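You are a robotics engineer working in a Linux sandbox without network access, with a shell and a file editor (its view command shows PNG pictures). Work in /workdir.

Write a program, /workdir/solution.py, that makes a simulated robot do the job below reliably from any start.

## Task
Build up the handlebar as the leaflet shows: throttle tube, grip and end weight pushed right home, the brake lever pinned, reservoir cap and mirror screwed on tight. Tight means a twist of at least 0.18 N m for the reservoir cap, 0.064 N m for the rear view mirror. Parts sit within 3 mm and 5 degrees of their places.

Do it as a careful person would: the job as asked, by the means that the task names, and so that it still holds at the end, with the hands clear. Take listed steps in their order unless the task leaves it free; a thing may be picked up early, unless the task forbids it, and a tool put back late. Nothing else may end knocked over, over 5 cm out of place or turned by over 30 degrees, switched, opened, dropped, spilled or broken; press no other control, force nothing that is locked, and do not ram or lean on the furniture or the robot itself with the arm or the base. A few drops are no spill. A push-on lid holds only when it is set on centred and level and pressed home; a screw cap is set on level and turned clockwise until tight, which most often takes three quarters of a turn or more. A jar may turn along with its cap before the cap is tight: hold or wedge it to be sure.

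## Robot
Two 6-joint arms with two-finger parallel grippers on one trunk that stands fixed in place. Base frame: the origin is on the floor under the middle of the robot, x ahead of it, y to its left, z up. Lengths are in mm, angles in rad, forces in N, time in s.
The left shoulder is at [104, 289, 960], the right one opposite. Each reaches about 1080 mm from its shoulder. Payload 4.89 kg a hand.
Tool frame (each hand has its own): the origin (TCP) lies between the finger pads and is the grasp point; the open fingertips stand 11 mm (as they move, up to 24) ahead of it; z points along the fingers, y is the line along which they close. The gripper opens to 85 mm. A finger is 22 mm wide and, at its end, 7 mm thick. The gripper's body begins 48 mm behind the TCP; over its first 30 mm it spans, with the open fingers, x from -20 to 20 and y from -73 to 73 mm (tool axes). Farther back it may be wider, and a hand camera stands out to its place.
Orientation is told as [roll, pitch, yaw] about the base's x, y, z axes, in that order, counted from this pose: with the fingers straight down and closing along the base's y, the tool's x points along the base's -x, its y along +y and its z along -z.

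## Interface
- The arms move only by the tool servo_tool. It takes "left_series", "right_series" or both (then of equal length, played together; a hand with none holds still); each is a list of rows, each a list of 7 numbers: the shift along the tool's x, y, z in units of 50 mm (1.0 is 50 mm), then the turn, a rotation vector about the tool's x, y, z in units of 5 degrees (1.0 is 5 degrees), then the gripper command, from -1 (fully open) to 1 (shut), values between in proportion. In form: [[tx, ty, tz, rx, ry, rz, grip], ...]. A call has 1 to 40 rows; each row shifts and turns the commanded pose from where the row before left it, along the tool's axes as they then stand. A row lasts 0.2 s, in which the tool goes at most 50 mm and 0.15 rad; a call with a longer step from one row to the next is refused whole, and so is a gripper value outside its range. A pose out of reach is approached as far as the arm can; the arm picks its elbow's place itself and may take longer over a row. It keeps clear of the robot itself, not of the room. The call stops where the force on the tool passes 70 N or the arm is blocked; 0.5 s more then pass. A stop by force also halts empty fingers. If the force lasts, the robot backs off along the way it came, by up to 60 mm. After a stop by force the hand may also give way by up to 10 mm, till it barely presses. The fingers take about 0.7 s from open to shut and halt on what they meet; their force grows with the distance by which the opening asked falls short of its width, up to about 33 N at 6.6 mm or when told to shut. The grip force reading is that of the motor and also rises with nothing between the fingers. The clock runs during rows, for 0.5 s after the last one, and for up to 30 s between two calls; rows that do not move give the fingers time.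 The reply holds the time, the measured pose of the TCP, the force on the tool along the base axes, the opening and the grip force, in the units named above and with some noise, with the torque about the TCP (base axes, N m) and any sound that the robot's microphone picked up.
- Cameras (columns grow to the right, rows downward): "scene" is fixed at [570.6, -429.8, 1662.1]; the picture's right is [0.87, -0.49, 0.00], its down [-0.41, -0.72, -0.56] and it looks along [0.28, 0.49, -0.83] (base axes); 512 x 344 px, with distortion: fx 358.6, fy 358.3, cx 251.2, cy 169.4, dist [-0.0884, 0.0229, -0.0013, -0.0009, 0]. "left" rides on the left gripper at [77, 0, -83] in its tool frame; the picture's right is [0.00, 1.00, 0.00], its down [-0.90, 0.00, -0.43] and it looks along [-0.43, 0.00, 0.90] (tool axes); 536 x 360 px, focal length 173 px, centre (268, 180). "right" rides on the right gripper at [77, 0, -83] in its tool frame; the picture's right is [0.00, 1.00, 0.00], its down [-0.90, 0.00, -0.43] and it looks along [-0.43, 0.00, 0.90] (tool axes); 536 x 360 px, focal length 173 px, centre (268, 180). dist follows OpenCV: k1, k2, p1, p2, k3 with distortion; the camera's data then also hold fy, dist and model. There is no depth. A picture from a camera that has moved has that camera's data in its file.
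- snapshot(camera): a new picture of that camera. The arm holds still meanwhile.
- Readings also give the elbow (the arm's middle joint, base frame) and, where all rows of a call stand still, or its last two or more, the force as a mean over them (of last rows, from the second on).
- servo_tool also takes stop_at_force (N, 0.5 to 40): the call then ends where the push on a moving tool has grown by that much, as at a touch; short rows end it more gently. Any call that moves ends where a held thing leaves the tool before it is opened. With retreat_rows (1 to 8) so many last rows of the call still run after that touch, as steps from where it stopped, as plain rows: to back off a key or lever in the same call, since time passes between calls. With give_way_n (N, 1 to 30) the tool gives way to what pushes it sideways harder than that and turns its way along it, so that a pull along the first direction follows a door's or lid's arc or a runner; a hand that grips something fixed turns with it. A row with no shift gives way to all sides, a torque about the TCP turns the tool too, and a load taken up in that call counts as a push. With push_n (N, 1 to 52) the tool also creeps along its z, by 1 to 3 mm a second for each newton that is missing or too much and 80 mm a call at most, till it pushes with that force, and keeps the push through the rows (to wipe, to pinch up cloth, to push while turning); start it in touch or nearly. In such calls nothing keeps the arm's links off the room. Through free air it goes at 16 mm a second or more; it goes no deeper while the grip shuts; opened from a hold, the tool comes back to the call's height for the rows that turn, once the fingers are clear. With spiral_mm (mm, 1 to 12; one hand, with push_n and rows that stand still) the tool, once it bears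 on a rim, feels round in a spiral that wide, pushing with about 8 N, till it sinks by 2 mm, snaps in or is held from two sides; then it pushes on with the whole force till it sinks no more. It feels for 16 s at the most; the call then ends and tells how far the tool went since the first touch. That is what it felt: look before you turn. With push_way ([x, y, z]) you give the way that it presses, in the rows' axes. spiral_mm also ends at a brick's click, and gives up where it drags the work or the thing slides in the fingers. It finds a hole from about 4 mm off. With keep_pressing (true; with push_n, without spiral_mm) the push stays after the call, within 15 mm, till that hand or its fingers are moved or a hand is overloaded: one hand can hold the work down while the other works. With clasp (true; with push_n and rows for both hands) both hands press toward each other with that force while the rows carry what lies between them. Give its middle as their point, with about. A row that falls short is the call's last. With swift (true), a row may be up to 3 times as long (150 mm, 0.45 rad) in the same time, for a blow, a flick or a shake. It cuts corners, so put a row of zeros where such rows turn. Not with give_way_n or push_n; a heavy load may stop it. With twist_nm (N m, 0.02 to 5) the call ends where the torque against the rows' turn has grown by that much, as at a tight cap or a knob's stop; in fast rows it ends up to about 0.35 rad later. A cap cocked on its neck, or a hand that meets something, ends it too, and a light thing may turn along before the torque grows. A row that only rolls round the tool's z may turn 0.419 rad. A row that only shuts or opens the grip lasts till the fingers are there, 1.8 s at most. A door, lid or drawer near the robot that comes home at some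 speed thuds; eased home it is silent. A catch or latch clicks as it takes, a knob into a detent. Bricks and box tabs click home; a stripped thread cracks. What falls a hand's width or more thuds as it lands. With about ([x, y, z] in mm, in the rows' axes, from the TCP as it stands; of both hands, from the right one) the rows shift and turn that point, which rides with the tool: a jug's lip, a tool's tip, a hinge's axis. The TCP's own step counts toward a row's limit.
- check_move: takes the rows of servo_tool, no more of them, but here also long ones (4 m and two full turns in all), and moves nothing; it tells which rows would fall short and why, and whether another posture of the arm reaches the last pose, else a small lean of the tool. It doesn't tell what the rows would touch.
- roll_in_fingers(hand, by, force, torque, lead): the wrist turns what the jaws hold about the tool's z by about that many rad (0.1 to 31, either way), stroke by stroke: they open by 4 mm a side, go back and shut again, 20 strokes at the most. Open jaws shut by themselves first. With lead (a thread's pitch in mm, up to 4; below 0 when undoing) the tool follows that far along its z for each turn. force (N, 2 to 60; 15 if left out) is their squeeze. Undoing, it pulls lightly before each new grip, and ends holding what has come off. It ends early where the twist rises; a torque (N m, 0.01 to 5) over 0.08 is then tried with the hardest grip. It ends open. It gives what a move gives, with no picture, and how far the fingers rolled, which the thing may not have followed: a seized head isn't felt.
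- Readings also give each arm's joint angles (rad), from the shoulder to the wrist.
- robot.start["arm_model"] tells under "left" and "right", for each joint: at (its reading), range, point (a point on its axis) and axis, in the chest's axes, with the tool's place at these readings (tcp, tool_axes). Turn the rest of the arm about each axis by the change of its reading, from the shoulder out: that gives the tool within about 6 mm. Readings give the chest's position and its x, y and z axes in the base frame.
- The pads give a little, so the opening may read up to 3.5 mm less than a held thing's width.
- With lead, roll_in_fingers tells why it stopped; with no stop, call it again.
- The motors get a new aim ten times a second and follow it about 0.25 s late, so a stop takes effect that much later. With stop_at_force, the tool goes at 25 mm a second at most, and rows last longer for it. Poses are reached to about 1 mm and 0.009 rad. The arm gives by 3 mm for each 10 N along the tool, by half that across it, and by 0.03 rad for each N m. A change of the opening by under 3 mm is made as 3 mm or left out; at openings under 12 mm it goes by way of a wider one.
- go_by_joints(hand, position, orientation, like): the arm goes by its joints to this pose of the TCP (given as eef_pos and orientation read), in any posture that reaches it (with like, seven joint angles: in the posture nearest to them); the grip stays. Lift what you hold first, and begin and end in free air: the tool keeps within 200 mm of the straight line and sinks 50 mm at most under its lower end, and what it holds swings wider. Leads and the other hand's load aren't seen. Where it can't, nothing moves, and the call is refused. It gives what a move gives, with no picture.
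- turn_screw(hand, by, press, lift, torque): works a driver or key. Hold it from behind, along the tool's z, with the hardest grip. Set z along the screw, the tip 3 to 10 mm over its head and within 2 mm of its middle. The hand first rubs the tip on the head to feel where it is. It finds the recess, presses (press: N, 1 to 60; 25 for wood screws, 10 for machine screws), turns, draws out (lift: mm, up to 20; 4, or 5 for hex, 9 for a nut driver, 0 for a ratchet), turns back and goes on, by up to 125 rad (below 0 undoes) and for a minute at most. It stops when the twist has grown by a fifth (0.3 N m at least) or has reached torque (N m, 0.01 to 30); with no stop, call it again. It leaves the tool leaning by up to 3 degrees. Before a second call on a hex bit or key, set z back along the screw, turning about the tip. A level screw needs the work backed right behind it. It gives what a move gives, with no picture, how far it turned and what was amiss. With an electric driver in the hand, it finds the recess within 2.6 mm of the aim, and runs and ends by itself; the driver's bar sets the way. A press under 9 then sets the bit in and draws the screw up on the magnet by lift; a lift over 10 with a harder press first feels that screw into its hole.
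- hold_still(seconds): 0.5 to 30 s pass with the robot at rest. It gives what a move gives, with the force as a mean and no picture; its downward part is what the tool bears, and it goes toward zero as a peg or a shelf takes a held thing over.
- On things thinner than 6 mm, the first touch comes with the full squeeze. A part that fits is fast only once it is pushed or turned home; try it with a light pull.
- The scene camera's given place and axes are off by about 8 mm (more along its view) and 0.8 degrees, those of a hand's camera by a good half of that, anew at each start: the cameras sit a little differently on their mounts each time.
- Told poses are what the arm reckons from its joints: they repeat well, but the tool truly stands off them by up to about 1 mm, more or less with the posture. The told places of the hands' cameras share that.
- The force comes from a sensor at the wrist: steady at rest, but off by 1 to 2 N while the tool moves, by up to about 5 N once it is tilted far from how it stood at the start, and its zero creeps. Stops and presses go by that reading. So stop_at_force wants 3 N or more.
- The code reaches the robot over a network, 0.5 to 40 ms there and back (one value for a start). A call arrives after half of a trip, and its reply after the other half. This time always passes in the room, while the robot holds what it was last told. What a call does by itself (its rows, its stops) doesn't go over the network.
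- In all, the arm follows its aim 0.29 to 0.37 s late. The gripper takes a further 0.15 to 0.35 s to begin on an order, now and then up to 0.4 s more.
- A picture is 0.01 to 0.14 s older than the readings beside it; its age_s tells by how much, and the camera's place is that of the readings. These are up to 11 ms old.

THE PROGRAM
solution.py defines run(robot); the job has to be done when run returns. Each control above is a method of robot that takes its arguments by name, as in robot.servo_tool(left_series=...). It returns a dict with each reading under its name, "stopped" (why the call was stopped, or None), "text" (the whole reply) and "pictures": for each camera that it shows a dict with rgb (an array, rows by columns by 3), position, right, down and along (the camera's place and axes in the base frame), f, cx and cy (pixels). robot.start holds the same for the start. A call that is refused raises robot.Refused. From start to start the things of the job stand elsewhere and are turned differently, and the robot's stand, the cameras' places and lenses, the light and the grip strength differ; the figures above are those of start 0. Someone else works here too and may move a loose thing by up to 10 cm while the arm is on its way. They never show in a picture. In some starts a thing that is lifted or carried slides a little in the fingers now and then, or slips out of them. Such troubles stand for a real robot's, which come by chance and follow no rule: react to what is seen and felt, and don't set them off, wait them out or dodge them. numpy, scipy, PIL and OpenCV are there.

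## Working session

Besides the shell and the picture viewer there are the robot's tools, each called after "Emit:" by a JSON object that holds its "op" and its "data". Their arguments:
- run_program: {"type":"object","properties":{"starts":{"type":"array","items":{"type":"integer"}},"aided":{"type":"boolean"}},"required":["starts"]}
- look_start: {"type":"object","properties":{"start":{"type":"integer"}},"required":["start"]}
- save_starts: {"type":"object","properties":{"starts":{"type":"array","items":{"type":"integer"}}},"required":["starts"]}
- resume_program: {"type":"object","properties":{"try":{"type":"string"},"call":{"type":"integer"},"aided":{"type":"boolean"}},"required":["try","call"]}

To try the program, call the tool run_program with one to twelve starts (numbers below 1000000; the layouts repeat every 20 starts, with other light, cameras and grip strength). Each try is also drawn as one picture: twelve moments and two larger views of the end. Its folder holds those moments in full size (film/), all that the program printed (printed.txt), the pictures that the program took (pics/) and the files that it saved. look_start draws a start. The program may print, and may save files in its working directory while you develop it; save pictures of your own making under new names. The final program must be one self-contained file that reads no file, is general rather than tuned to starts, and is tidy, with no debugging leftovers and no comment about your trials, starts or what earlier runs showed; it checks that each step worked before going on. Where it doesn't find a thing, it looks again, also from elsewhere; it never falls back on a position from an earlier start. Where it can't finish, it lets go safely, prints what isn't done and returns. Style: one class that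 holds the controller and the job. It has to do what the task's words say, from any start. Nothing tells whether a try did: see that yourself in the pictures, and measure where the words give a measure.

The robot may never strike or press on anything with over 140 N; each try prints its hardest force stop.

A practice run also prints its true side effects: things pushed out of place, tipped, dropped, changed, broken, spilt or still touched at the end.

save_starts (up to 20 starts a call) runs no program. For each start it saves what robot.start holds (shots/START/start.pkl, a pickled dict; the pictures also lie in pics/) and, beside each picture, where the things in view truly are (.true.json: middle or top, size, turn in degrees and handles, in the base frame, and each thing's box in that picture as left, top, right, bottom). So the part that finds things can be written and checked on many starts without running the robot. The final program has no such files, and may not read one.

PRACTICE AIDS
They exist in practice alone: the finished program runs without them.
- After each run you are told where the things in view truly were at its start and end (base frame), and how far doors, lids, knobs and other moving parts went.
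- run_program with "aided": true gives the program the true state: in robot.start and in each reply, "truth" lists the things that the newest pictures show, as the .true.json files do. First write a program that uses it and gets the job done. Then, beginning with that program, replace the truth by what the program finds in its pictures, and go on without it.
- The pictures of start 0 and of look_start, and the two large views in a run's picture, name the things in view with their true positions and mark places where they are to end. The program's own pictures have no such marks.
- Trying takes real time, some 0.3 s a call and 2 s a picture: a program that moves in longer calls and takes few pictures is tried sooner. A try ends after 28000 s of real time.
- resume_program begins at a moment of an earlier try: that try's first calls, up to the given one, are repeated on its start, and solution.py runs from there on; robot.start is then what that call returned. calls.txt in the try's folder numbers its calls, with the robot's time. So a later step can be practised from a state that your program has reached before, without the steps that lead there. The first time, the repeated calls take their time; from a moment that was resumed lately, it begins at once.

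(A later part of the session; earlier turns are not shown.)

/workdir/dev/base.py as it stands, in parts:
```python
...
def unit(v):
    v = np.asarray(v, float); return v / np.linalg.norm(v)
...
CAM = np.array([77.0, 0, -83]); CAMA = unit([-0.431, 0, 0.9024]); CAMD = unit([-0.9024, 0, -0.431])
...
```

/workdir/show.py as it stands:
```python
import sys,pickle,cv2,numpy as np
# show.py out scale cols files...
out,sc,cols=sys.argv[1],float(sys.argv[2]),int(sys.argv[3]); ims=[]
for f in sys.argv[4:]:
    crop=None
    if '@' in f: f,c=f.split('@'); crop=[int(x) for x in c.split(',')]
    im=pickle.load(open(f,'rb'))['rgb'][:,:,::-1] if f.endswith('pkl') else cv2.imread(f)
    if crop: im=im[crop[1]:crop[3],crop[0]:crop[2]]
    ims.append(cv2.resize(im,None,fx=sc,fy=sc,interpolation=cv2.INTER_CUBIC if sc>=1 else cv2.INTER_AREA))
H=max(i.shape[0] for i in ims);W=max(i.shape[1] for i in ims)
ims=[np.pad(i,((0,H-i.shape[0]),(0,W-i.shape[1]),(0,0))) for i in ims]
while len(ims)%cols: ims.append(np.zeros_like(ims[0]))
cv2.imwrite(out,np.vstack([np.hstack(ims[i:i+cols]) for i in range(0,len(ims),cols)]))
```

View /workdir/v/a.png

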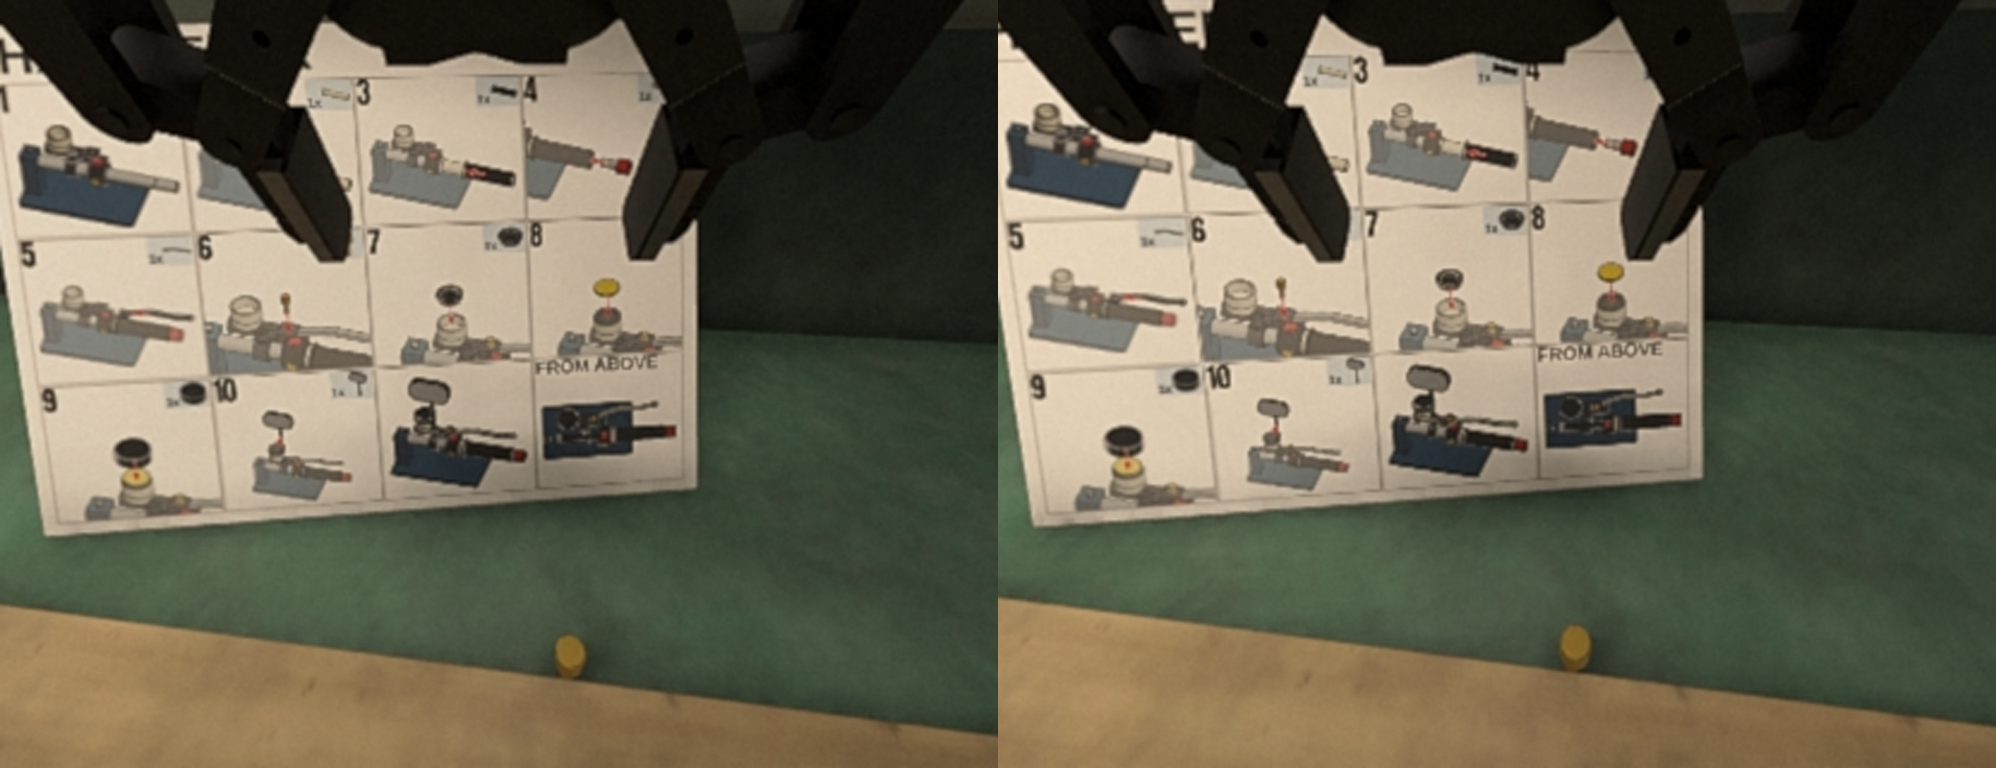

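View /workdir/v/b.png

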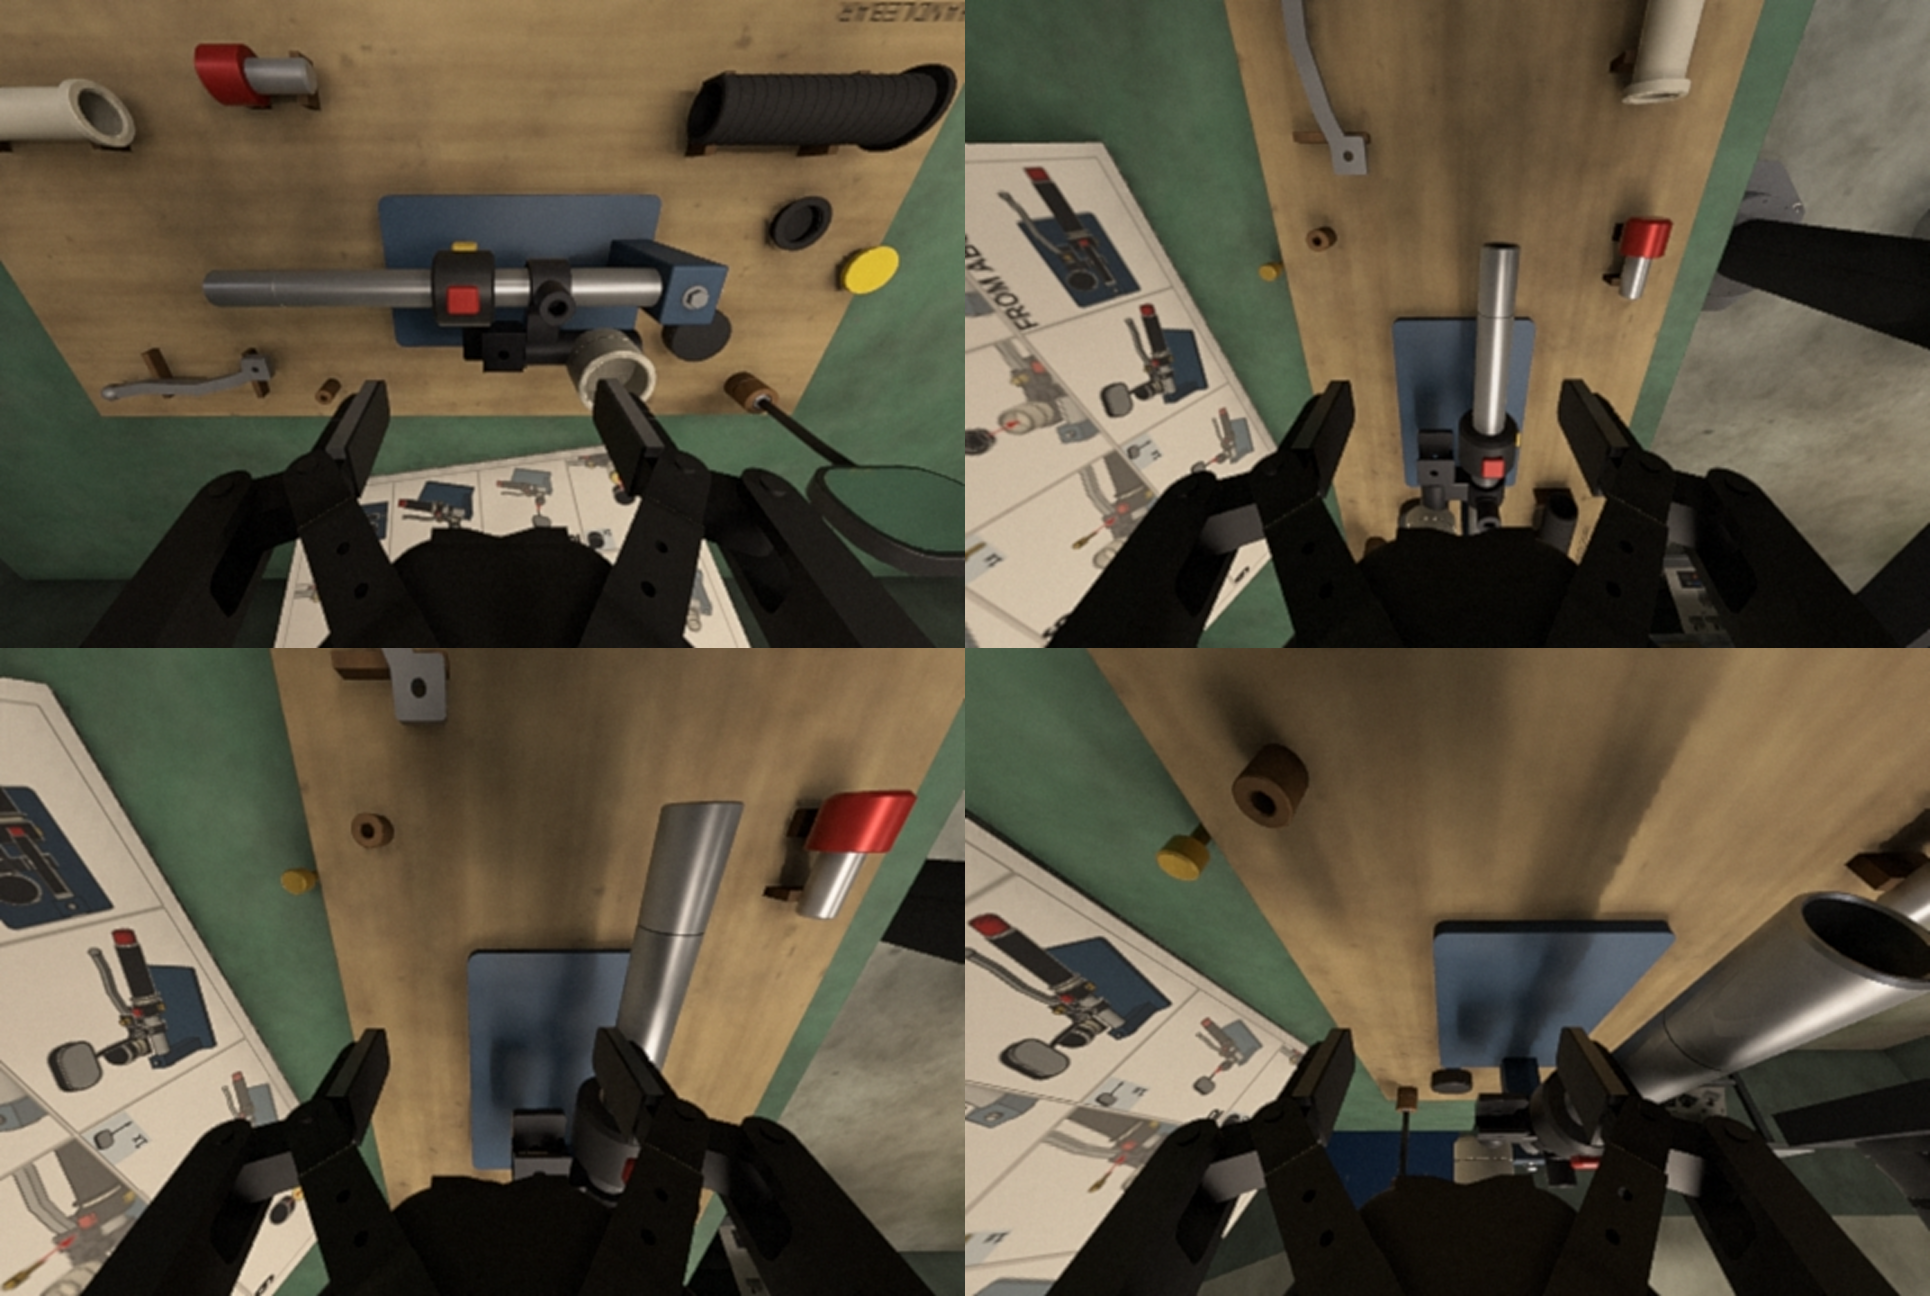

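```bash
cd /workdir; D=runs/004_start9; python3 show.py v/a.png 1.8 2 $D/h4.pkl $D/l0.pkl $D/t0.pkl $D/w0.pkl;  python3 show.py v/b.png 1.8 2 $D/d0.pkl $D/m0.pkl $D/h5.pkl $D/h6.pkl
```

```text
(no output)
```

View /workdir/v/a.png

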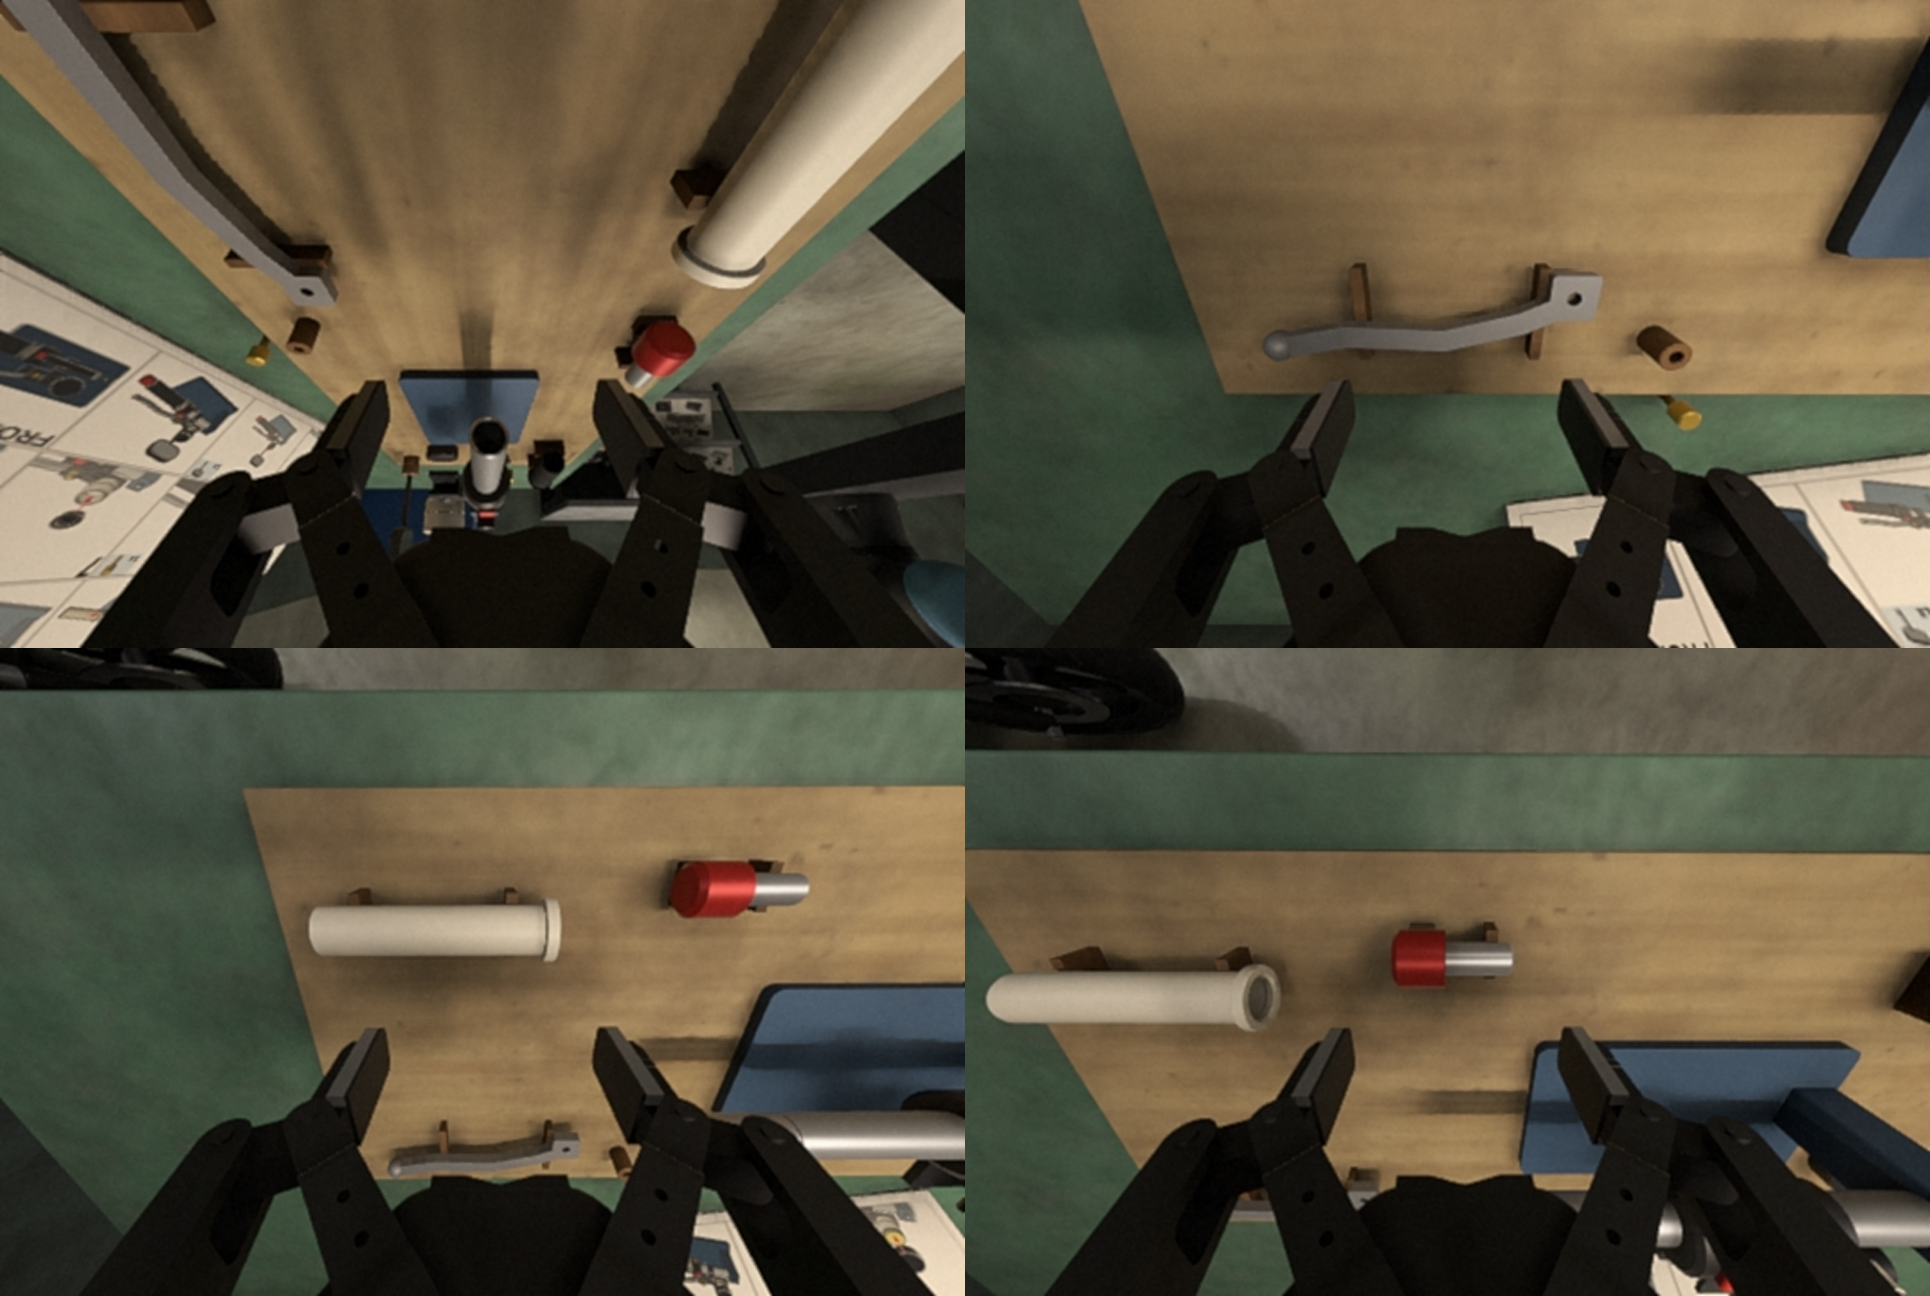

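View /workdir/v/b.png

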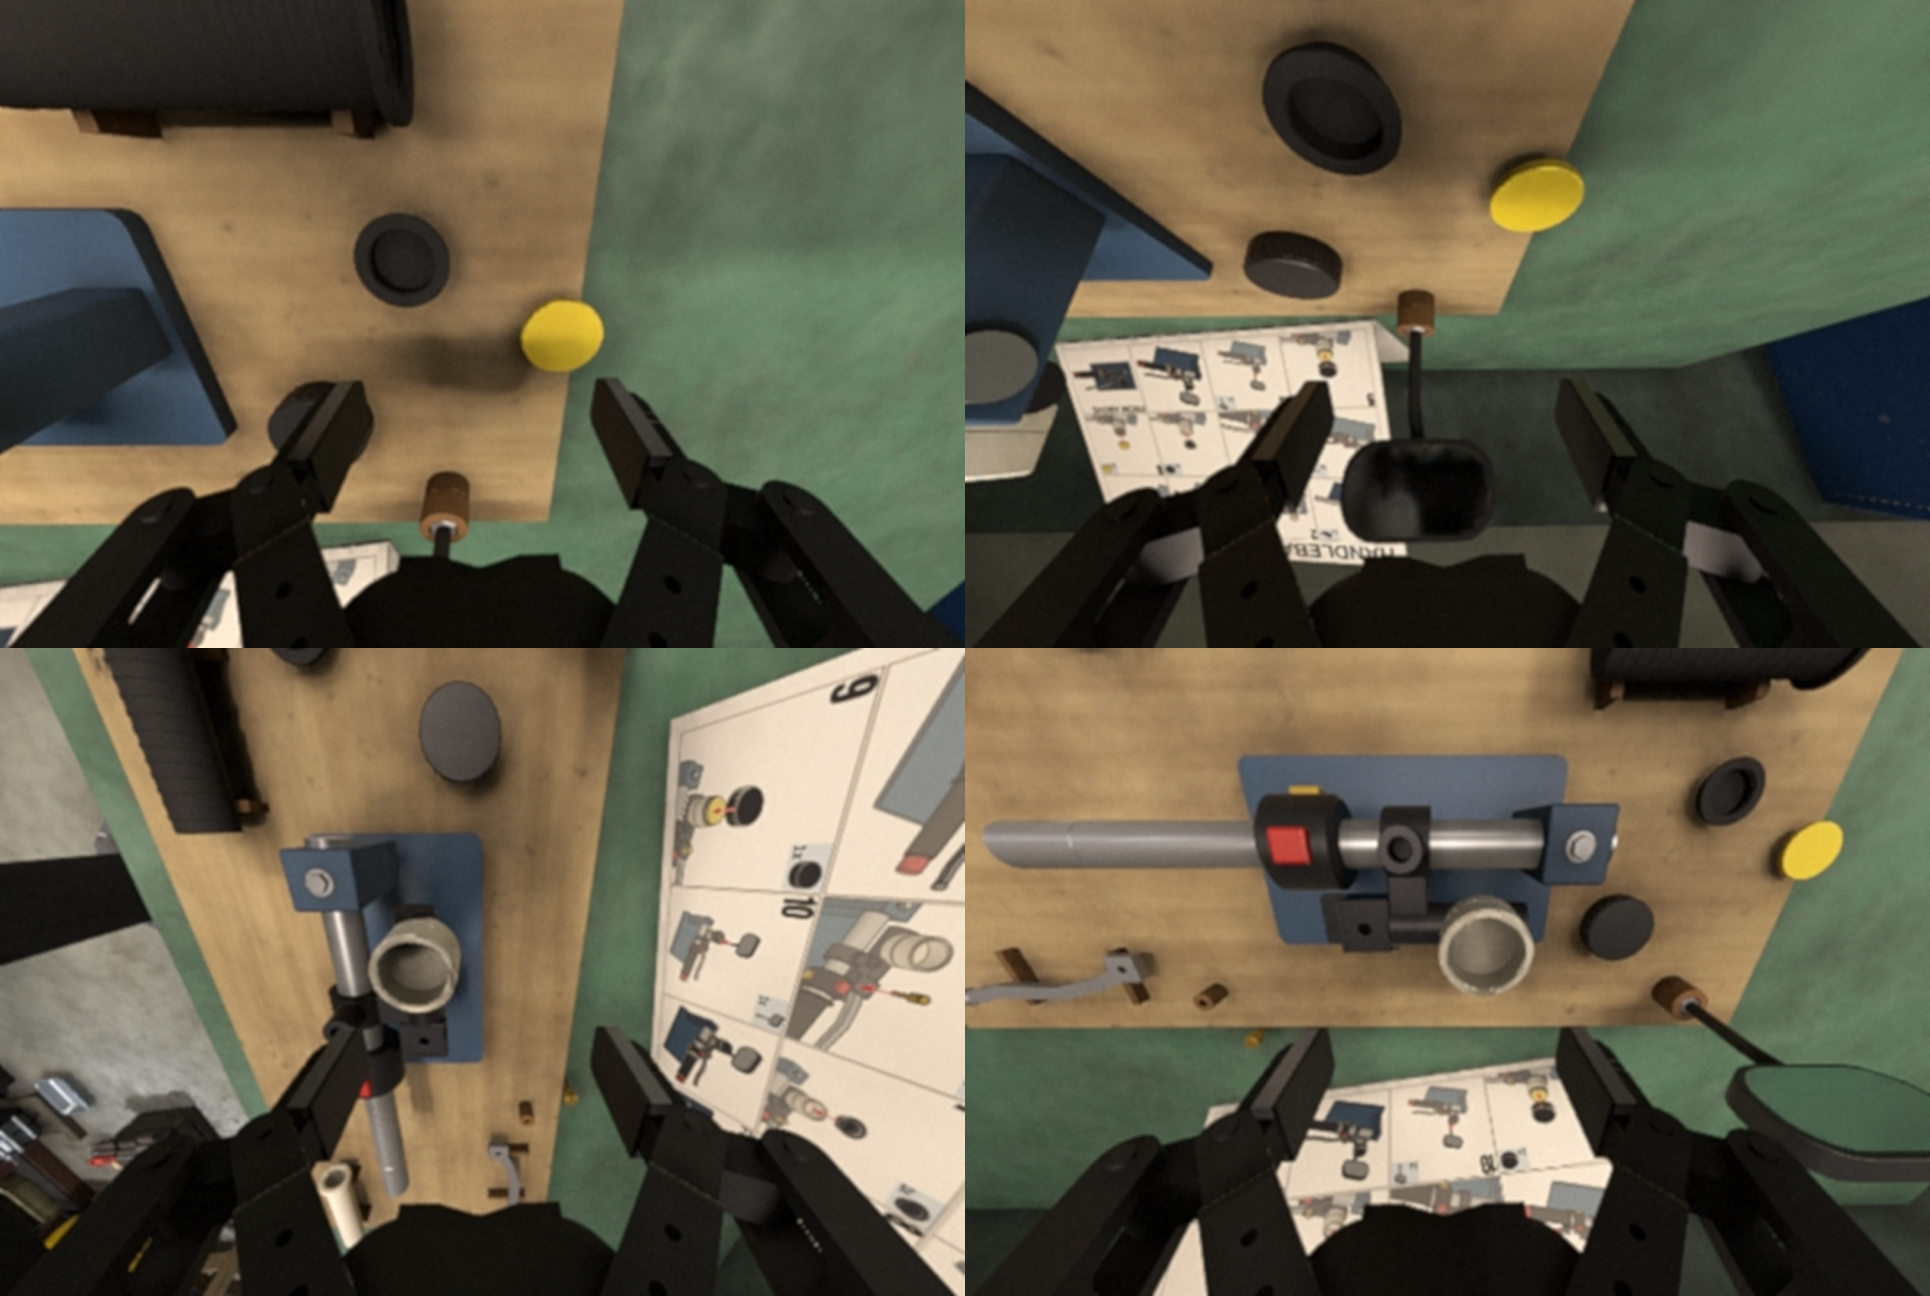

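```bash
cd /workdir; cat > t2.py <<'E'
exec(open('dev/base.py').read())
np.set_printoptions(precision=2,suppress=True,linewidth=150)
import glob
for n in 'leaf0 h0 h1 h2 h3 h4 l0 l1 t0 w0 g0 d0 m0 h5 h6'.split():
    p=pickle.load(open(f'runs/004_start9/{n}.pkl','rb'))
    C=np.column_stack([p['right'],p['down'],p['along']])
    T=p['R'].T@C
    Tn=np.column_stack([[0,1,0],CAMD,CAMA])
    print(n,p['R'].T@(p['position']-p['tcp']),Rot.from_matrix(T@Tn.T).as_rotvec(degrees=True),p['age_s'],p['f'],p['cx'],p['cy'])
ims=[]
for s in range(20):
    d=pickle.load(open(f'shots/{s}/start.pkl','rb'))
    ims.append(d['pictures']['left' if s%2 else 'right']['rgb'][:,:,::-1])
cv2.imwrite('v/a.png',cv2.resize(np.vstack([np.hstack(ims[i:i+4]) for i in range(0,20,4)]),None,fx=.85,fy=.85,interpolation=cv2.INTER_AREA))
E
python3 t2.py
```

```text
leaf0 [ 77.    -0.72 -82.6 ] [ 0.07  0.06 -0.  ] 0.021 172.8 268.0 180.0
h0 [ 76.43  -0.47 -82.54] [0.08 0.07 0.04] 0.034 172.8 268.0 180.0
h1 [ 77.5   -0.14 -82.8 ] [-0.04  0.13 -0.03] 0.038 172.8 268.0 180.0
h2 [ 77.26  -0.07 -82.45] [0.02 0.11 0.02] 0.015 172.8 268.0 180.0
h3 [ 77.58  -0.14 -83.41] [-0.04  0.12  0.01] 0.027 172.8 268.0 180.0
h4 [ 77.37  -0.3  -82.84] [-0.04  0.1   0.01] 0.04 172.8 268.0 180.0
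l0 [ 76.85  -0.65 -82.63] [ 0.14 -0.02 -0.02] 0.042 172.8 268.0 180.0
l1 [ 76.68  -0.85 -82.69] [ 0.06  0.09 -0.02] 0.02 172.8 268.0 180.0
t0 [ 76.76  -0.79 -82.65] [0.07 0.04 0.04] 0.023 172.8 268.0 180.0
w0 [ 76.62  -0.78 -82.52] [ 0.04  0.05 -0.02] 0.035 172.8 268.0 180.0
g0 [ 77.26  -0.05 -82.15] [0.07 0.03 0.01] 0.03 172.8 268.0 180.0
d0 [ 76.77   0.12 -82.41] [ 0.05  0.13 -0.03] 0.041 172.8 268.0 180.0
m0 [ 77.39   0.04 -82.7 ] [-0.02  0.06 -0.07] 0.031 172.8 268.0 180.0
h5 [ 76.74   0.16 -82.05] [ 0.05 -0.   -0.01] 0.018 172.8 268.0 180.0
h6 [ 76.9   0.2 -82.4] [ 0.09  0.14 -0.01] 0.021 172.8 268.0 180.0
```

View /workdir/v/a.png

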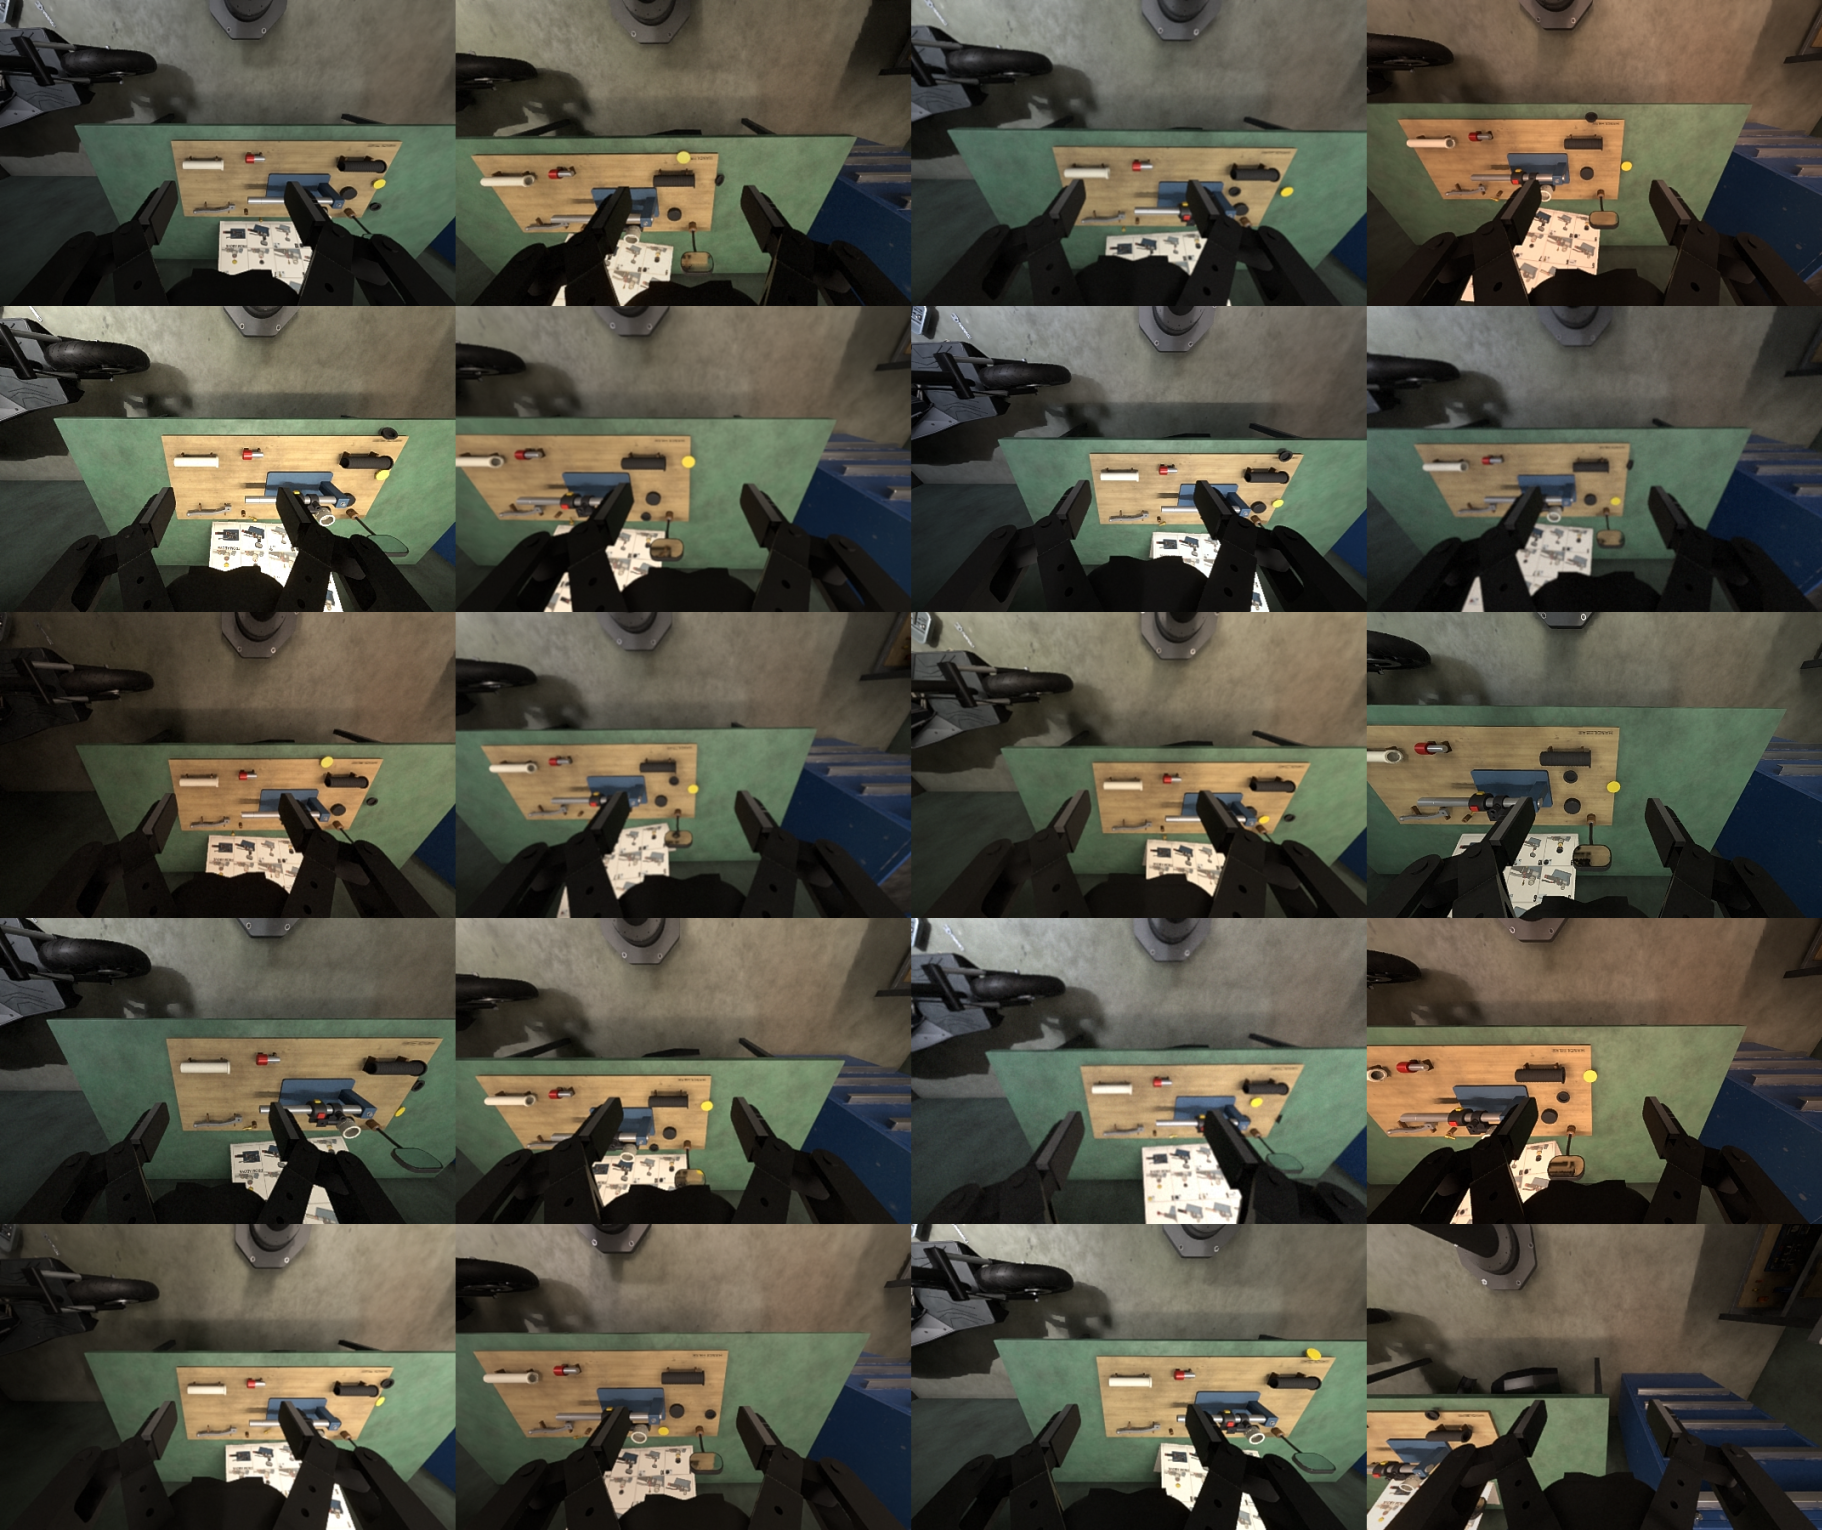

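```bash
cd /workdir; cat > dev/vis0.py <<'E'
from scipy.optimize import least_squares
from scipy.ndimage import map_coordinates, gaussian_filter1d
TN = np.column_stack([[0, 1, 0], CAMD, CAMA])
def rv(v): return cv2.Rodrigues(np.asarray(v, float))[0]
class V:
    def __init__(s, p, mode='cam'):
        s.rgb = p['rgb'].astype(np.float32); s.raw = p['rgb']; s.w = p.get('w')
        s.C0 = Rot.from_matrix(np.column_stack([p['right'], p['down'], p['along']])).as_matrix(); s.p0 = np.array(p['position'], float)
        s.Rt = s.C0 @ TN.T; s.tcp = s.p0 - s.Rt @ CAM
        if mode == 'tcp': s.tcp = p['tcp']; s.Rt = p['R']
        if mode == 'mix': s.tcp = p['tcp']
        s.set(np.zeros(6))
    def set(s, c):
        c = np.r_[c, np.zeros(10 - len(c))]
        s.pos = s.tcp + s.Rt @ (CAM + c[:3]); s.C = s.Rt @ TN @ rv(c[3:6] / 100)
        s.f = 172.8 + c[6]; s.cx = 267.5 + c[7]; s.cy = 179.5 + c[8]; s.k = c[9] / 1000; return s
    def proj(s, P):
        q = (np.asarray(P, float) - s.pos) @ s.C; z = np.maximum(q[..., 2:], 1.0); xy = q[..., :2] / z
        xy = xy * (1 + s.k * np.minimum((xy ** 2).sum(-1, keepdims=True), 5))
        return xy * s.f + [s.cx, s.cy]
    def ray(s, uv):
        uv = np.asarray(uv, float); d = np.concatenate([(uv - [s.cx, s.cy]) / s.f, np.ones(uv.shape[:-1] + (1,))], -1) @ s.C.T
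        return d / np.linalg.norm(d, axis=-1, keepdims=True)
    def plane(s, uv, val, ax=2):
        d = s.ray(uv); return s.pos + d * ((val - s.pos[ax]) / d[..., ax])[..., None]
def seg(a, b, n):
    a = np.array(a, float); b = np.array(b, float); t = (np.arange(n) + .5)[:, None] / n
    return a + (b - a) * t, np.tile(unit(b - a), (n, 1))
def circ(c, ax, r, n=40, a0=0, a1=360):
    ax = unit(ax); u = unit(np.cross(ax, [0, 0, 1.]) if abs(ax[2]) < .9 else np.cross([0, 1., 0], ax)); w = np.cross(ax, u)
    t = np.radians(a0 + (a1 - a0) * (np.arange(n) + .5) / n)[:, None]
    return np.array(c, float) + r * (np.cos(t) * u + np.sin(t) * w), -np.sin(t) * u + np.cos(t) * w
def sides(a, b, r, eye, n=10):
    a = np.array(a, float); b = np.array(b, float); ax = unit(b - a); e = eye - a; e = e - ax * (e @ ax); D = np.linalg.norm(e); e /= D; w = np.cross(ax, e)
    c = min(r / D, .99); sn = np.sqrt(1 - c * c); o1 = r * (c * e + sn * w); o2 = r * (c * e - sn * w)
    return cat(seg(a + o1, b + o1, n), seg(b + o2, a + o2, n))
def cat(*l): return np.vstack([x[0] for x in l]), np.vstack([x[1] for x in l])
def samp(img, uv):
    sh = uv.shape[:-1]; m = uv.reshape(-1, sh[-1], 2).astype(np.float32)
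    return np.stack([map_coordinates(img[..., k], [m[..., 1], m[..., 0]], order=1, mode='nearest') for k in range(3)], -1).reshape(sh + (3,))
def edges(v, P, T, rng, feat=None, thr=6):
    p = v.proj(P); t = v.proj(P + T * .1) - p; t /= np.linalg.norm(t, axis=1, keepdims=True) + 1e-9; n = t[:, ::-1] * [1, -1]
    ok = (((P - v.pos) @ v.C[:, 2]) > 15) & (p[:, 0] > 4) & (p[:, 0] < 531) & (p[:, 1] > 4) & (p[:, 1] < 355)
    s = np.arange(-rng - 3, rng + 3.01, .5)
    prof = sum(samp(v.rgb, p[:, None] + n[:, None] * s[None, :, None] + k * t[:, None]) for k in (-1, 0, 1)) / 3
    if feat is None: g = np.linalg.norm(gaussian_filter1d(prof, 1.5, 1, order=1), axis=2) * 2
    else: g = gaussian_filter1d(feat(prof), 1.5, 1, order=1) * 2
    gg = g * np.exp(-.5 * (s / (rng + .5)) ** 2); gg[:, :6] = -9; gg[:, -6:] = -9
    i = gg.argmax(1); r = np.arange(len(p)); ok &= (g[r, i] > thr) & (i > 6) & (i < len(s) - 7)
    w = prof[r[:, None], i[:, None] + np.arange(-6, 7)]; d = w[:, -2:].mean(1) - w[:, :2].mean(1)
    dv = np.maximum(np.diff((w * d[:, None]).sum(2), axis=1), 0) ** 2
    off = s[i] + (dv * (np.arange(12) - 5.5) * .5).sum(1) / (dv.sum(1) + 1e-9)
    return p + n * off[:, None], n, ok, w[:, :2].mean(1), w[:, -2:].mean(1)
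def fit(model, x0, views, rngs=(6, 4, 2, 2), sig=None, setcam=None, vis=None):
    x = np.array(x0, float); x0 = x.copy(); sig = np.full(len(x), 1e3) if sig is None else np.array(sig, float)
    for rng in rngs:
        M = []
        for v in views:
            if setcam: setcam(x, v)
            m = []
            for P, T, feat, thr in model(x, v):
                q, n, ok, ca, cb = edges(v, P, T, rng, feat, thr)
                if vis: ok &= vis(v, P, q, ca, cb)
                m.append((q, n, ok))
            M.append([np.concatenate(z) for z in zip(*m)])
        def res(x):
            o = []
            for v, (q, n, ok) in zip(views, M):
                if setcam: setcam(x, v)
                P = np.vstack([c[0] for c in model(x, v)]); o.append(((v.proj(P) - q) * n).sum(1)[ok])
            return np.concatenate(o + [(x - x0) / sig * .3])
        r = least_squares(res, x, loss='cauchy', f_scale=max(.3, rng / 6)); x = r.x
    e = res(x)[:-len(x)]
    sd = np.sqrt(np.diag(np.linalg.pinv(r.jac.T @ r.jac))) * .3
    return x, sd, e, M
def overlay(v, curves, sc=4, crop=None, pts=None, gain=1.0):
    im = cv2.resize(np.clip(255 * (v.rgb[:, :, ::-1] / 255) ** gain, 0, 255).astype(np.uint8), None, fx=sc, fy=sc, interpolation=cv2.INTER_CUBIC)
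    for P in curves:
        for u in v.proj(P):
            if abs(u).max() < 2000: cv2.circle(im, tuple(((u + .5) * sc - .5).round().astype(int)), 1, (0, 255, 0), -1)
    if pts is not None:
        for u in pts: cv2.circle(im, tuple(((u + .5) * sc - .5).round().astype(int)), 1, (255, 0, 255), -1)
    if crop: im = im[crop[1] * sc:crop[3] * sc, crop[0] * sc:crop[2] * sc]
    return im
def tile(ims, cols, out='v/a.png'):
    H = max(i.shape[0] for i in ims); W = max(i.shape[1] for i in ims)
    ims = [np.pad(i, ((0, H - i.shape[0]), (0, W - i.shape[1]), (0, 0))) for i in ims]
    while len(ims) % cols: ims.append(np.zeros_like(ims[0]))
    cv2.imwrite(out, np.vstack([np.hstack(ims[i:i + cols]) for i in range(0, len(ims), cols)]))
np.set_printoptions(precision=2, suppress=True, linewidth=170)
E
cat > t3.py <<'E'
exec(open('dev/base.py').read()); exec(open('dev/vis0.py').read())
L=lambda n,mode: V(pickle.load(open(f'runs/{n}.pkl','rb')),mode)
rg=lambda c: -(c[...,0]-c[...,1])/(c[...,0]+c[...,1]+10)*200
def board(b,v):
    R=rv([0,0,b[3]/100]); c=np.array([[-1,-1],[1,-1],[1,1],[-1,1]])*[165+b[4],360+b[5]]; out=[]
    for i in range(4):
        a,e=np.r_[c[i],0],np.r_[c[(i+1)%4],0]; P,T=seg(a,e,60 if i%2==0 else 130)
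        nrm=np.cross(T[0],[0,0,1]); eye=R.T@(v.pos0-b[:3])
        if (eye-a)@nrm>0: P=P-[0,0,14]
        out.append((P@R.T+b[:3],T@R.T))
    P,T=cat(*out); return [(P,-T,rg,6)]
def vis(v,P,q,ca,cb): return (ca.max(1)>35)&(cb.max(1)>35)&(cb[:,1]>cb[:,0])&(ca[:,0]>ca[:,1]*1.1)
for hand,names in [('right',['003_start9/top0','003_start9/top1','003_start9/leaf0']+['004_start9/'+n for n in 'leaf0 h0 h1 h2 h3 h4 l0 l1 t0 w0'.split()]),('left',['004_start9/'+n for n in 'g0 d0 m0 h5 h6'.split()])]:
  for mode in ['cam','tcp','mix']:
    vs=[L(n,mode) for n in names]
    for v in vs: v.pos0=v.pos.copy()
    for free in [0,1]:
        x0=np.r_[np.zeros(10),804,-30,754,0,0,0]; sig=np.r_[[20]*6,[10 if free else 1e-3]*4,[10]*4,1e-3,1e-3]
        x,sd,e,M=fit(lambda x,v:board(x[10:],v),x0,vs,(16,8,4,2,2),sig,lambda x,v:v.set(x[:10]),vis)
        print(hand,mode,x,len(e),np.median(abs(e)).round(3),e.std().round(3))
    print('    sd',sd)
E
time python3 t3.py
```

```text
right cam [  6.05  -4.19  -9.92   0.68   0.37   0.34   0.57  -0.    -0.     0.   803.92 -31.69 751.76  -0.05  -0.    -0.  ] 2114 0.135 0.407
right cam [  6.17  -3.99  -9.97   0.71   0.35   0.34   0.5   -0.    -0.04   0.65 803.81 -31.6  751.7   -0.05  -0.    -0.  ] 2112 0.133 0.404
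    sd [0.13 0.14 0.11 0.02 0.01 0.01 0.07 0.06 0.07 0.14 0.1  0.11 0.08 0.02 0.   0.  ]
right tcp [  5.15  -3.87  -9.06   1.01   0.32   0.28   0.    -0.    -0.     0.   803.73 -30.17 751.81  -0.02  -0.     0.  ] 2103 0.126 0.401
right tcp [  5.56  -3.56  -9.22   1.08   0.27   0.29   0.04  -0.08  -0.21   1.14 803.54 -30.02 751.66  -0.06  -0.    -0.  ] 2102 0.11 0.39
    sd [0.11 0.12 0.11 0.02 0.01 0.01 0.07 0.06 0.06 0.13 0.09 0.09 0.08 0.01 0.   0.  ]
right mix [  5.26  -4.49  -9.32   0.79   0.44   0.31   0.    -0.    -0.     0.   803.85 -30.77 752.29   0.03  -0.     0.  ] 2106 0.138 0.399
right mix [  5.8   -4.12  -9.66   0.82   0.38   0.31   0.22  -0.03  -0.16   0.93 803.66 -30.66 752.13  -0.01  -0.    -0.  ] 2109 0.117 0.388
    sd [0.12 0.13 0.11 0.02 0.01 0.01 0.07 0.06 0.06 0.13 0.1  0.1  0.08 0.01 0.   0.  ]
left cam [ -0.48   0.25  -0.8   -0.08   0.43   1.11   0.     0.    -0.     0.   802.44 -31.25 752.59  -0.34  -0.     0.  ] 629 0.095 0.249
left cam [ -2.2    2.41  -4.37   0.11   0.57   0.85   0.02  -0.11  -0.96   0.73 805.36 -28.84 756.46  -0.03  -0.     0.  ] 630 0.088 0.248
    sd [0.91 1.1  1.32 0.08 0.06 0.1  0.22 0.15 0.36 0.36 1.23 1.12 1.54 0.11 0.   0.  ]
left tcp [ -1.13   1.56  -0.86  -0.06   0.34   1.02   0.     0.    -0.     0.   803.49 -30.19 753.58  -0.3   -0.     0.  ] 633 0.086 0.231
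left tcp [ -2.39   3.21  -3.4    0.05   0.43   0.87   0.13  -0.06  -0.65   0.07 805.59 -28.37 756.32  -0.12  -0.     0.  ] 634 0.078 0.247
    sd [0.78 0.95 1.11 0.07 0.05 0.08 0.21 0.13 0.31 0.33 1.06 0.97 1.31 0.09 0.   0.  ]
left mix [ -0.48   0.72  -0.3   -0.12   0.4    1.15   0.     0.    -0.     0.   802.66 -30.94 752.93  -0.39  -0.     0.  ] 629 0.106 0.24
left mix [ -0.62   1.08  -2.3   -0.15   0.45   1.12   0.76  -0.03  -0.04   0.49 803.29 -30.34 753.94  -0.35  -0.     0.  ] 633 0.092 0.231
    sd [0.84 1.   1.17 0.07 0.05 0.08 0.21 0.15 0.32 0.35 1.11 1.02 1.36 0.09 0.   0.  ]
real	0m42.113s
user	1m6.436s
sys	0m0.393s
```

```bash
cd /workdir; cat > t4.py <<'E'
import os; os.environ['OMP_NUM_THREADS']='1'; os.environ['OPENBLAS_NUM_THREADS']='1'
src=open('t3.py').read().split('for hand,names')[0]; exec(src)
cal={}
for hand,names in [('right',['003_start9/top0','003_start9/top1','003_start9/leaf0']+['004_start9/'+n for n in 'leaf0 h0 h1 h2 h3 h4 l0 l1 t0 w0'.split()]),('left',['004_start9/'+n for n in 'g0 d0 m0 h5 h6'.split()])]:
    vs=[L(n,'tcp') for n in names]
    for v in vs: v.pos0=v.pos.copy()
    x0=np.r_[np.zeros(6),804,-30,754,0,0,0]; sig=np.r_[[20]*6,[10 if hand=='right' else .01]*3,1e-3,1,1]
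    x,sd,e,M=fit(lambda x,v:board(x[6:],v),x0,vs,(16,8,4,2,2),sig,lambda x,v:v.set(x[:6]),vis)
    print(hand,x,len(e),np.median(abs(e)).round(3),e.std().round(3)); cal[hand]=x
    for n,v,(q,nn,ok) in zip(names,vs,M):
        r=((v.proj(board(x[6:],v)[0][0])-q)*nn).sum(1)
        print(n,[ (int(ok[a:b].sum()),round(float(np.median(r[a:b][ok[a:b]])),2)) if ok[a:b].any() else None for a,b in [(0,60),(60,190),(190,250),(250,380)]])
pickle.dump(cal,open('cal9.pkl','wb'))
E
time python3 t4.py
```

```text
right [  4.27  -4.24 -10.4    1.     0.29   0.26 804.33 -30.72 753.89  -0.    -0.59  -0.75] 2106 0.121 0.363
003_start9/top0 [(56, -0.06), (125, -0.06), (52, -0.23), (130, 0.02)]
003_start9/top1 [(30, -0.08), (101, 0.02), (52, 0.07), (111, -0.01)]
003_start9/leaf0 [(25, -0.35), (127, -0.11), (23, 0.02), None]
004_start9/leaf0 [None, (108, 0.05), None, None]
004_start9/h0 [(28, 0.28), (103, 0.04), (42, 0.08), None]
004_start9/h1 [None, (66, -0.07), None, (61, 0.23)]
004_start9/h2 [None, (56, 0.05), None, (59, -0.16)]
004_start9/h3 [None, (76, -0.07), (19, 0.01), None]
004_start9/h4 [None, (77, 0.04), (27, -0.35), (81, -0.02)]
004_start9/l0 [(32, -0.03), (64, -0.16), None, None]
004_start9/l1 [(3, -0.13), (100, 0.02), None, None]
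004_start9/t0 [(36, 0.07), (35, 0.14), None, (69, -0.36)]
004_start9/w0 [(34, 0.0), (3, 0.09), None, (95, 0.62)]
left [ -1.32   1.03  -0.77  -0.05   0.55   0.8  804.   -30.   754.    -0.    -0.45  -0.63] 632 0.101 0.247
004_start9/g0 [None, (41, 0.03), (35, 0.03), (65, -0.01)]
004_start9/d0 [None, (38, 0.02), (43, -0.2), None]
004_start9/m0 [None, (59, -0.18), (30, 0.18), None]
004_start9/h5 [(2, -1.44), (97, -0.02), None, (69, -0.06)]
004_start9/h6 [None, (113, 0.11), (40, 0.03), None]
real	0m6.280s
user	0m6.089s
sys	0m0.143s
```

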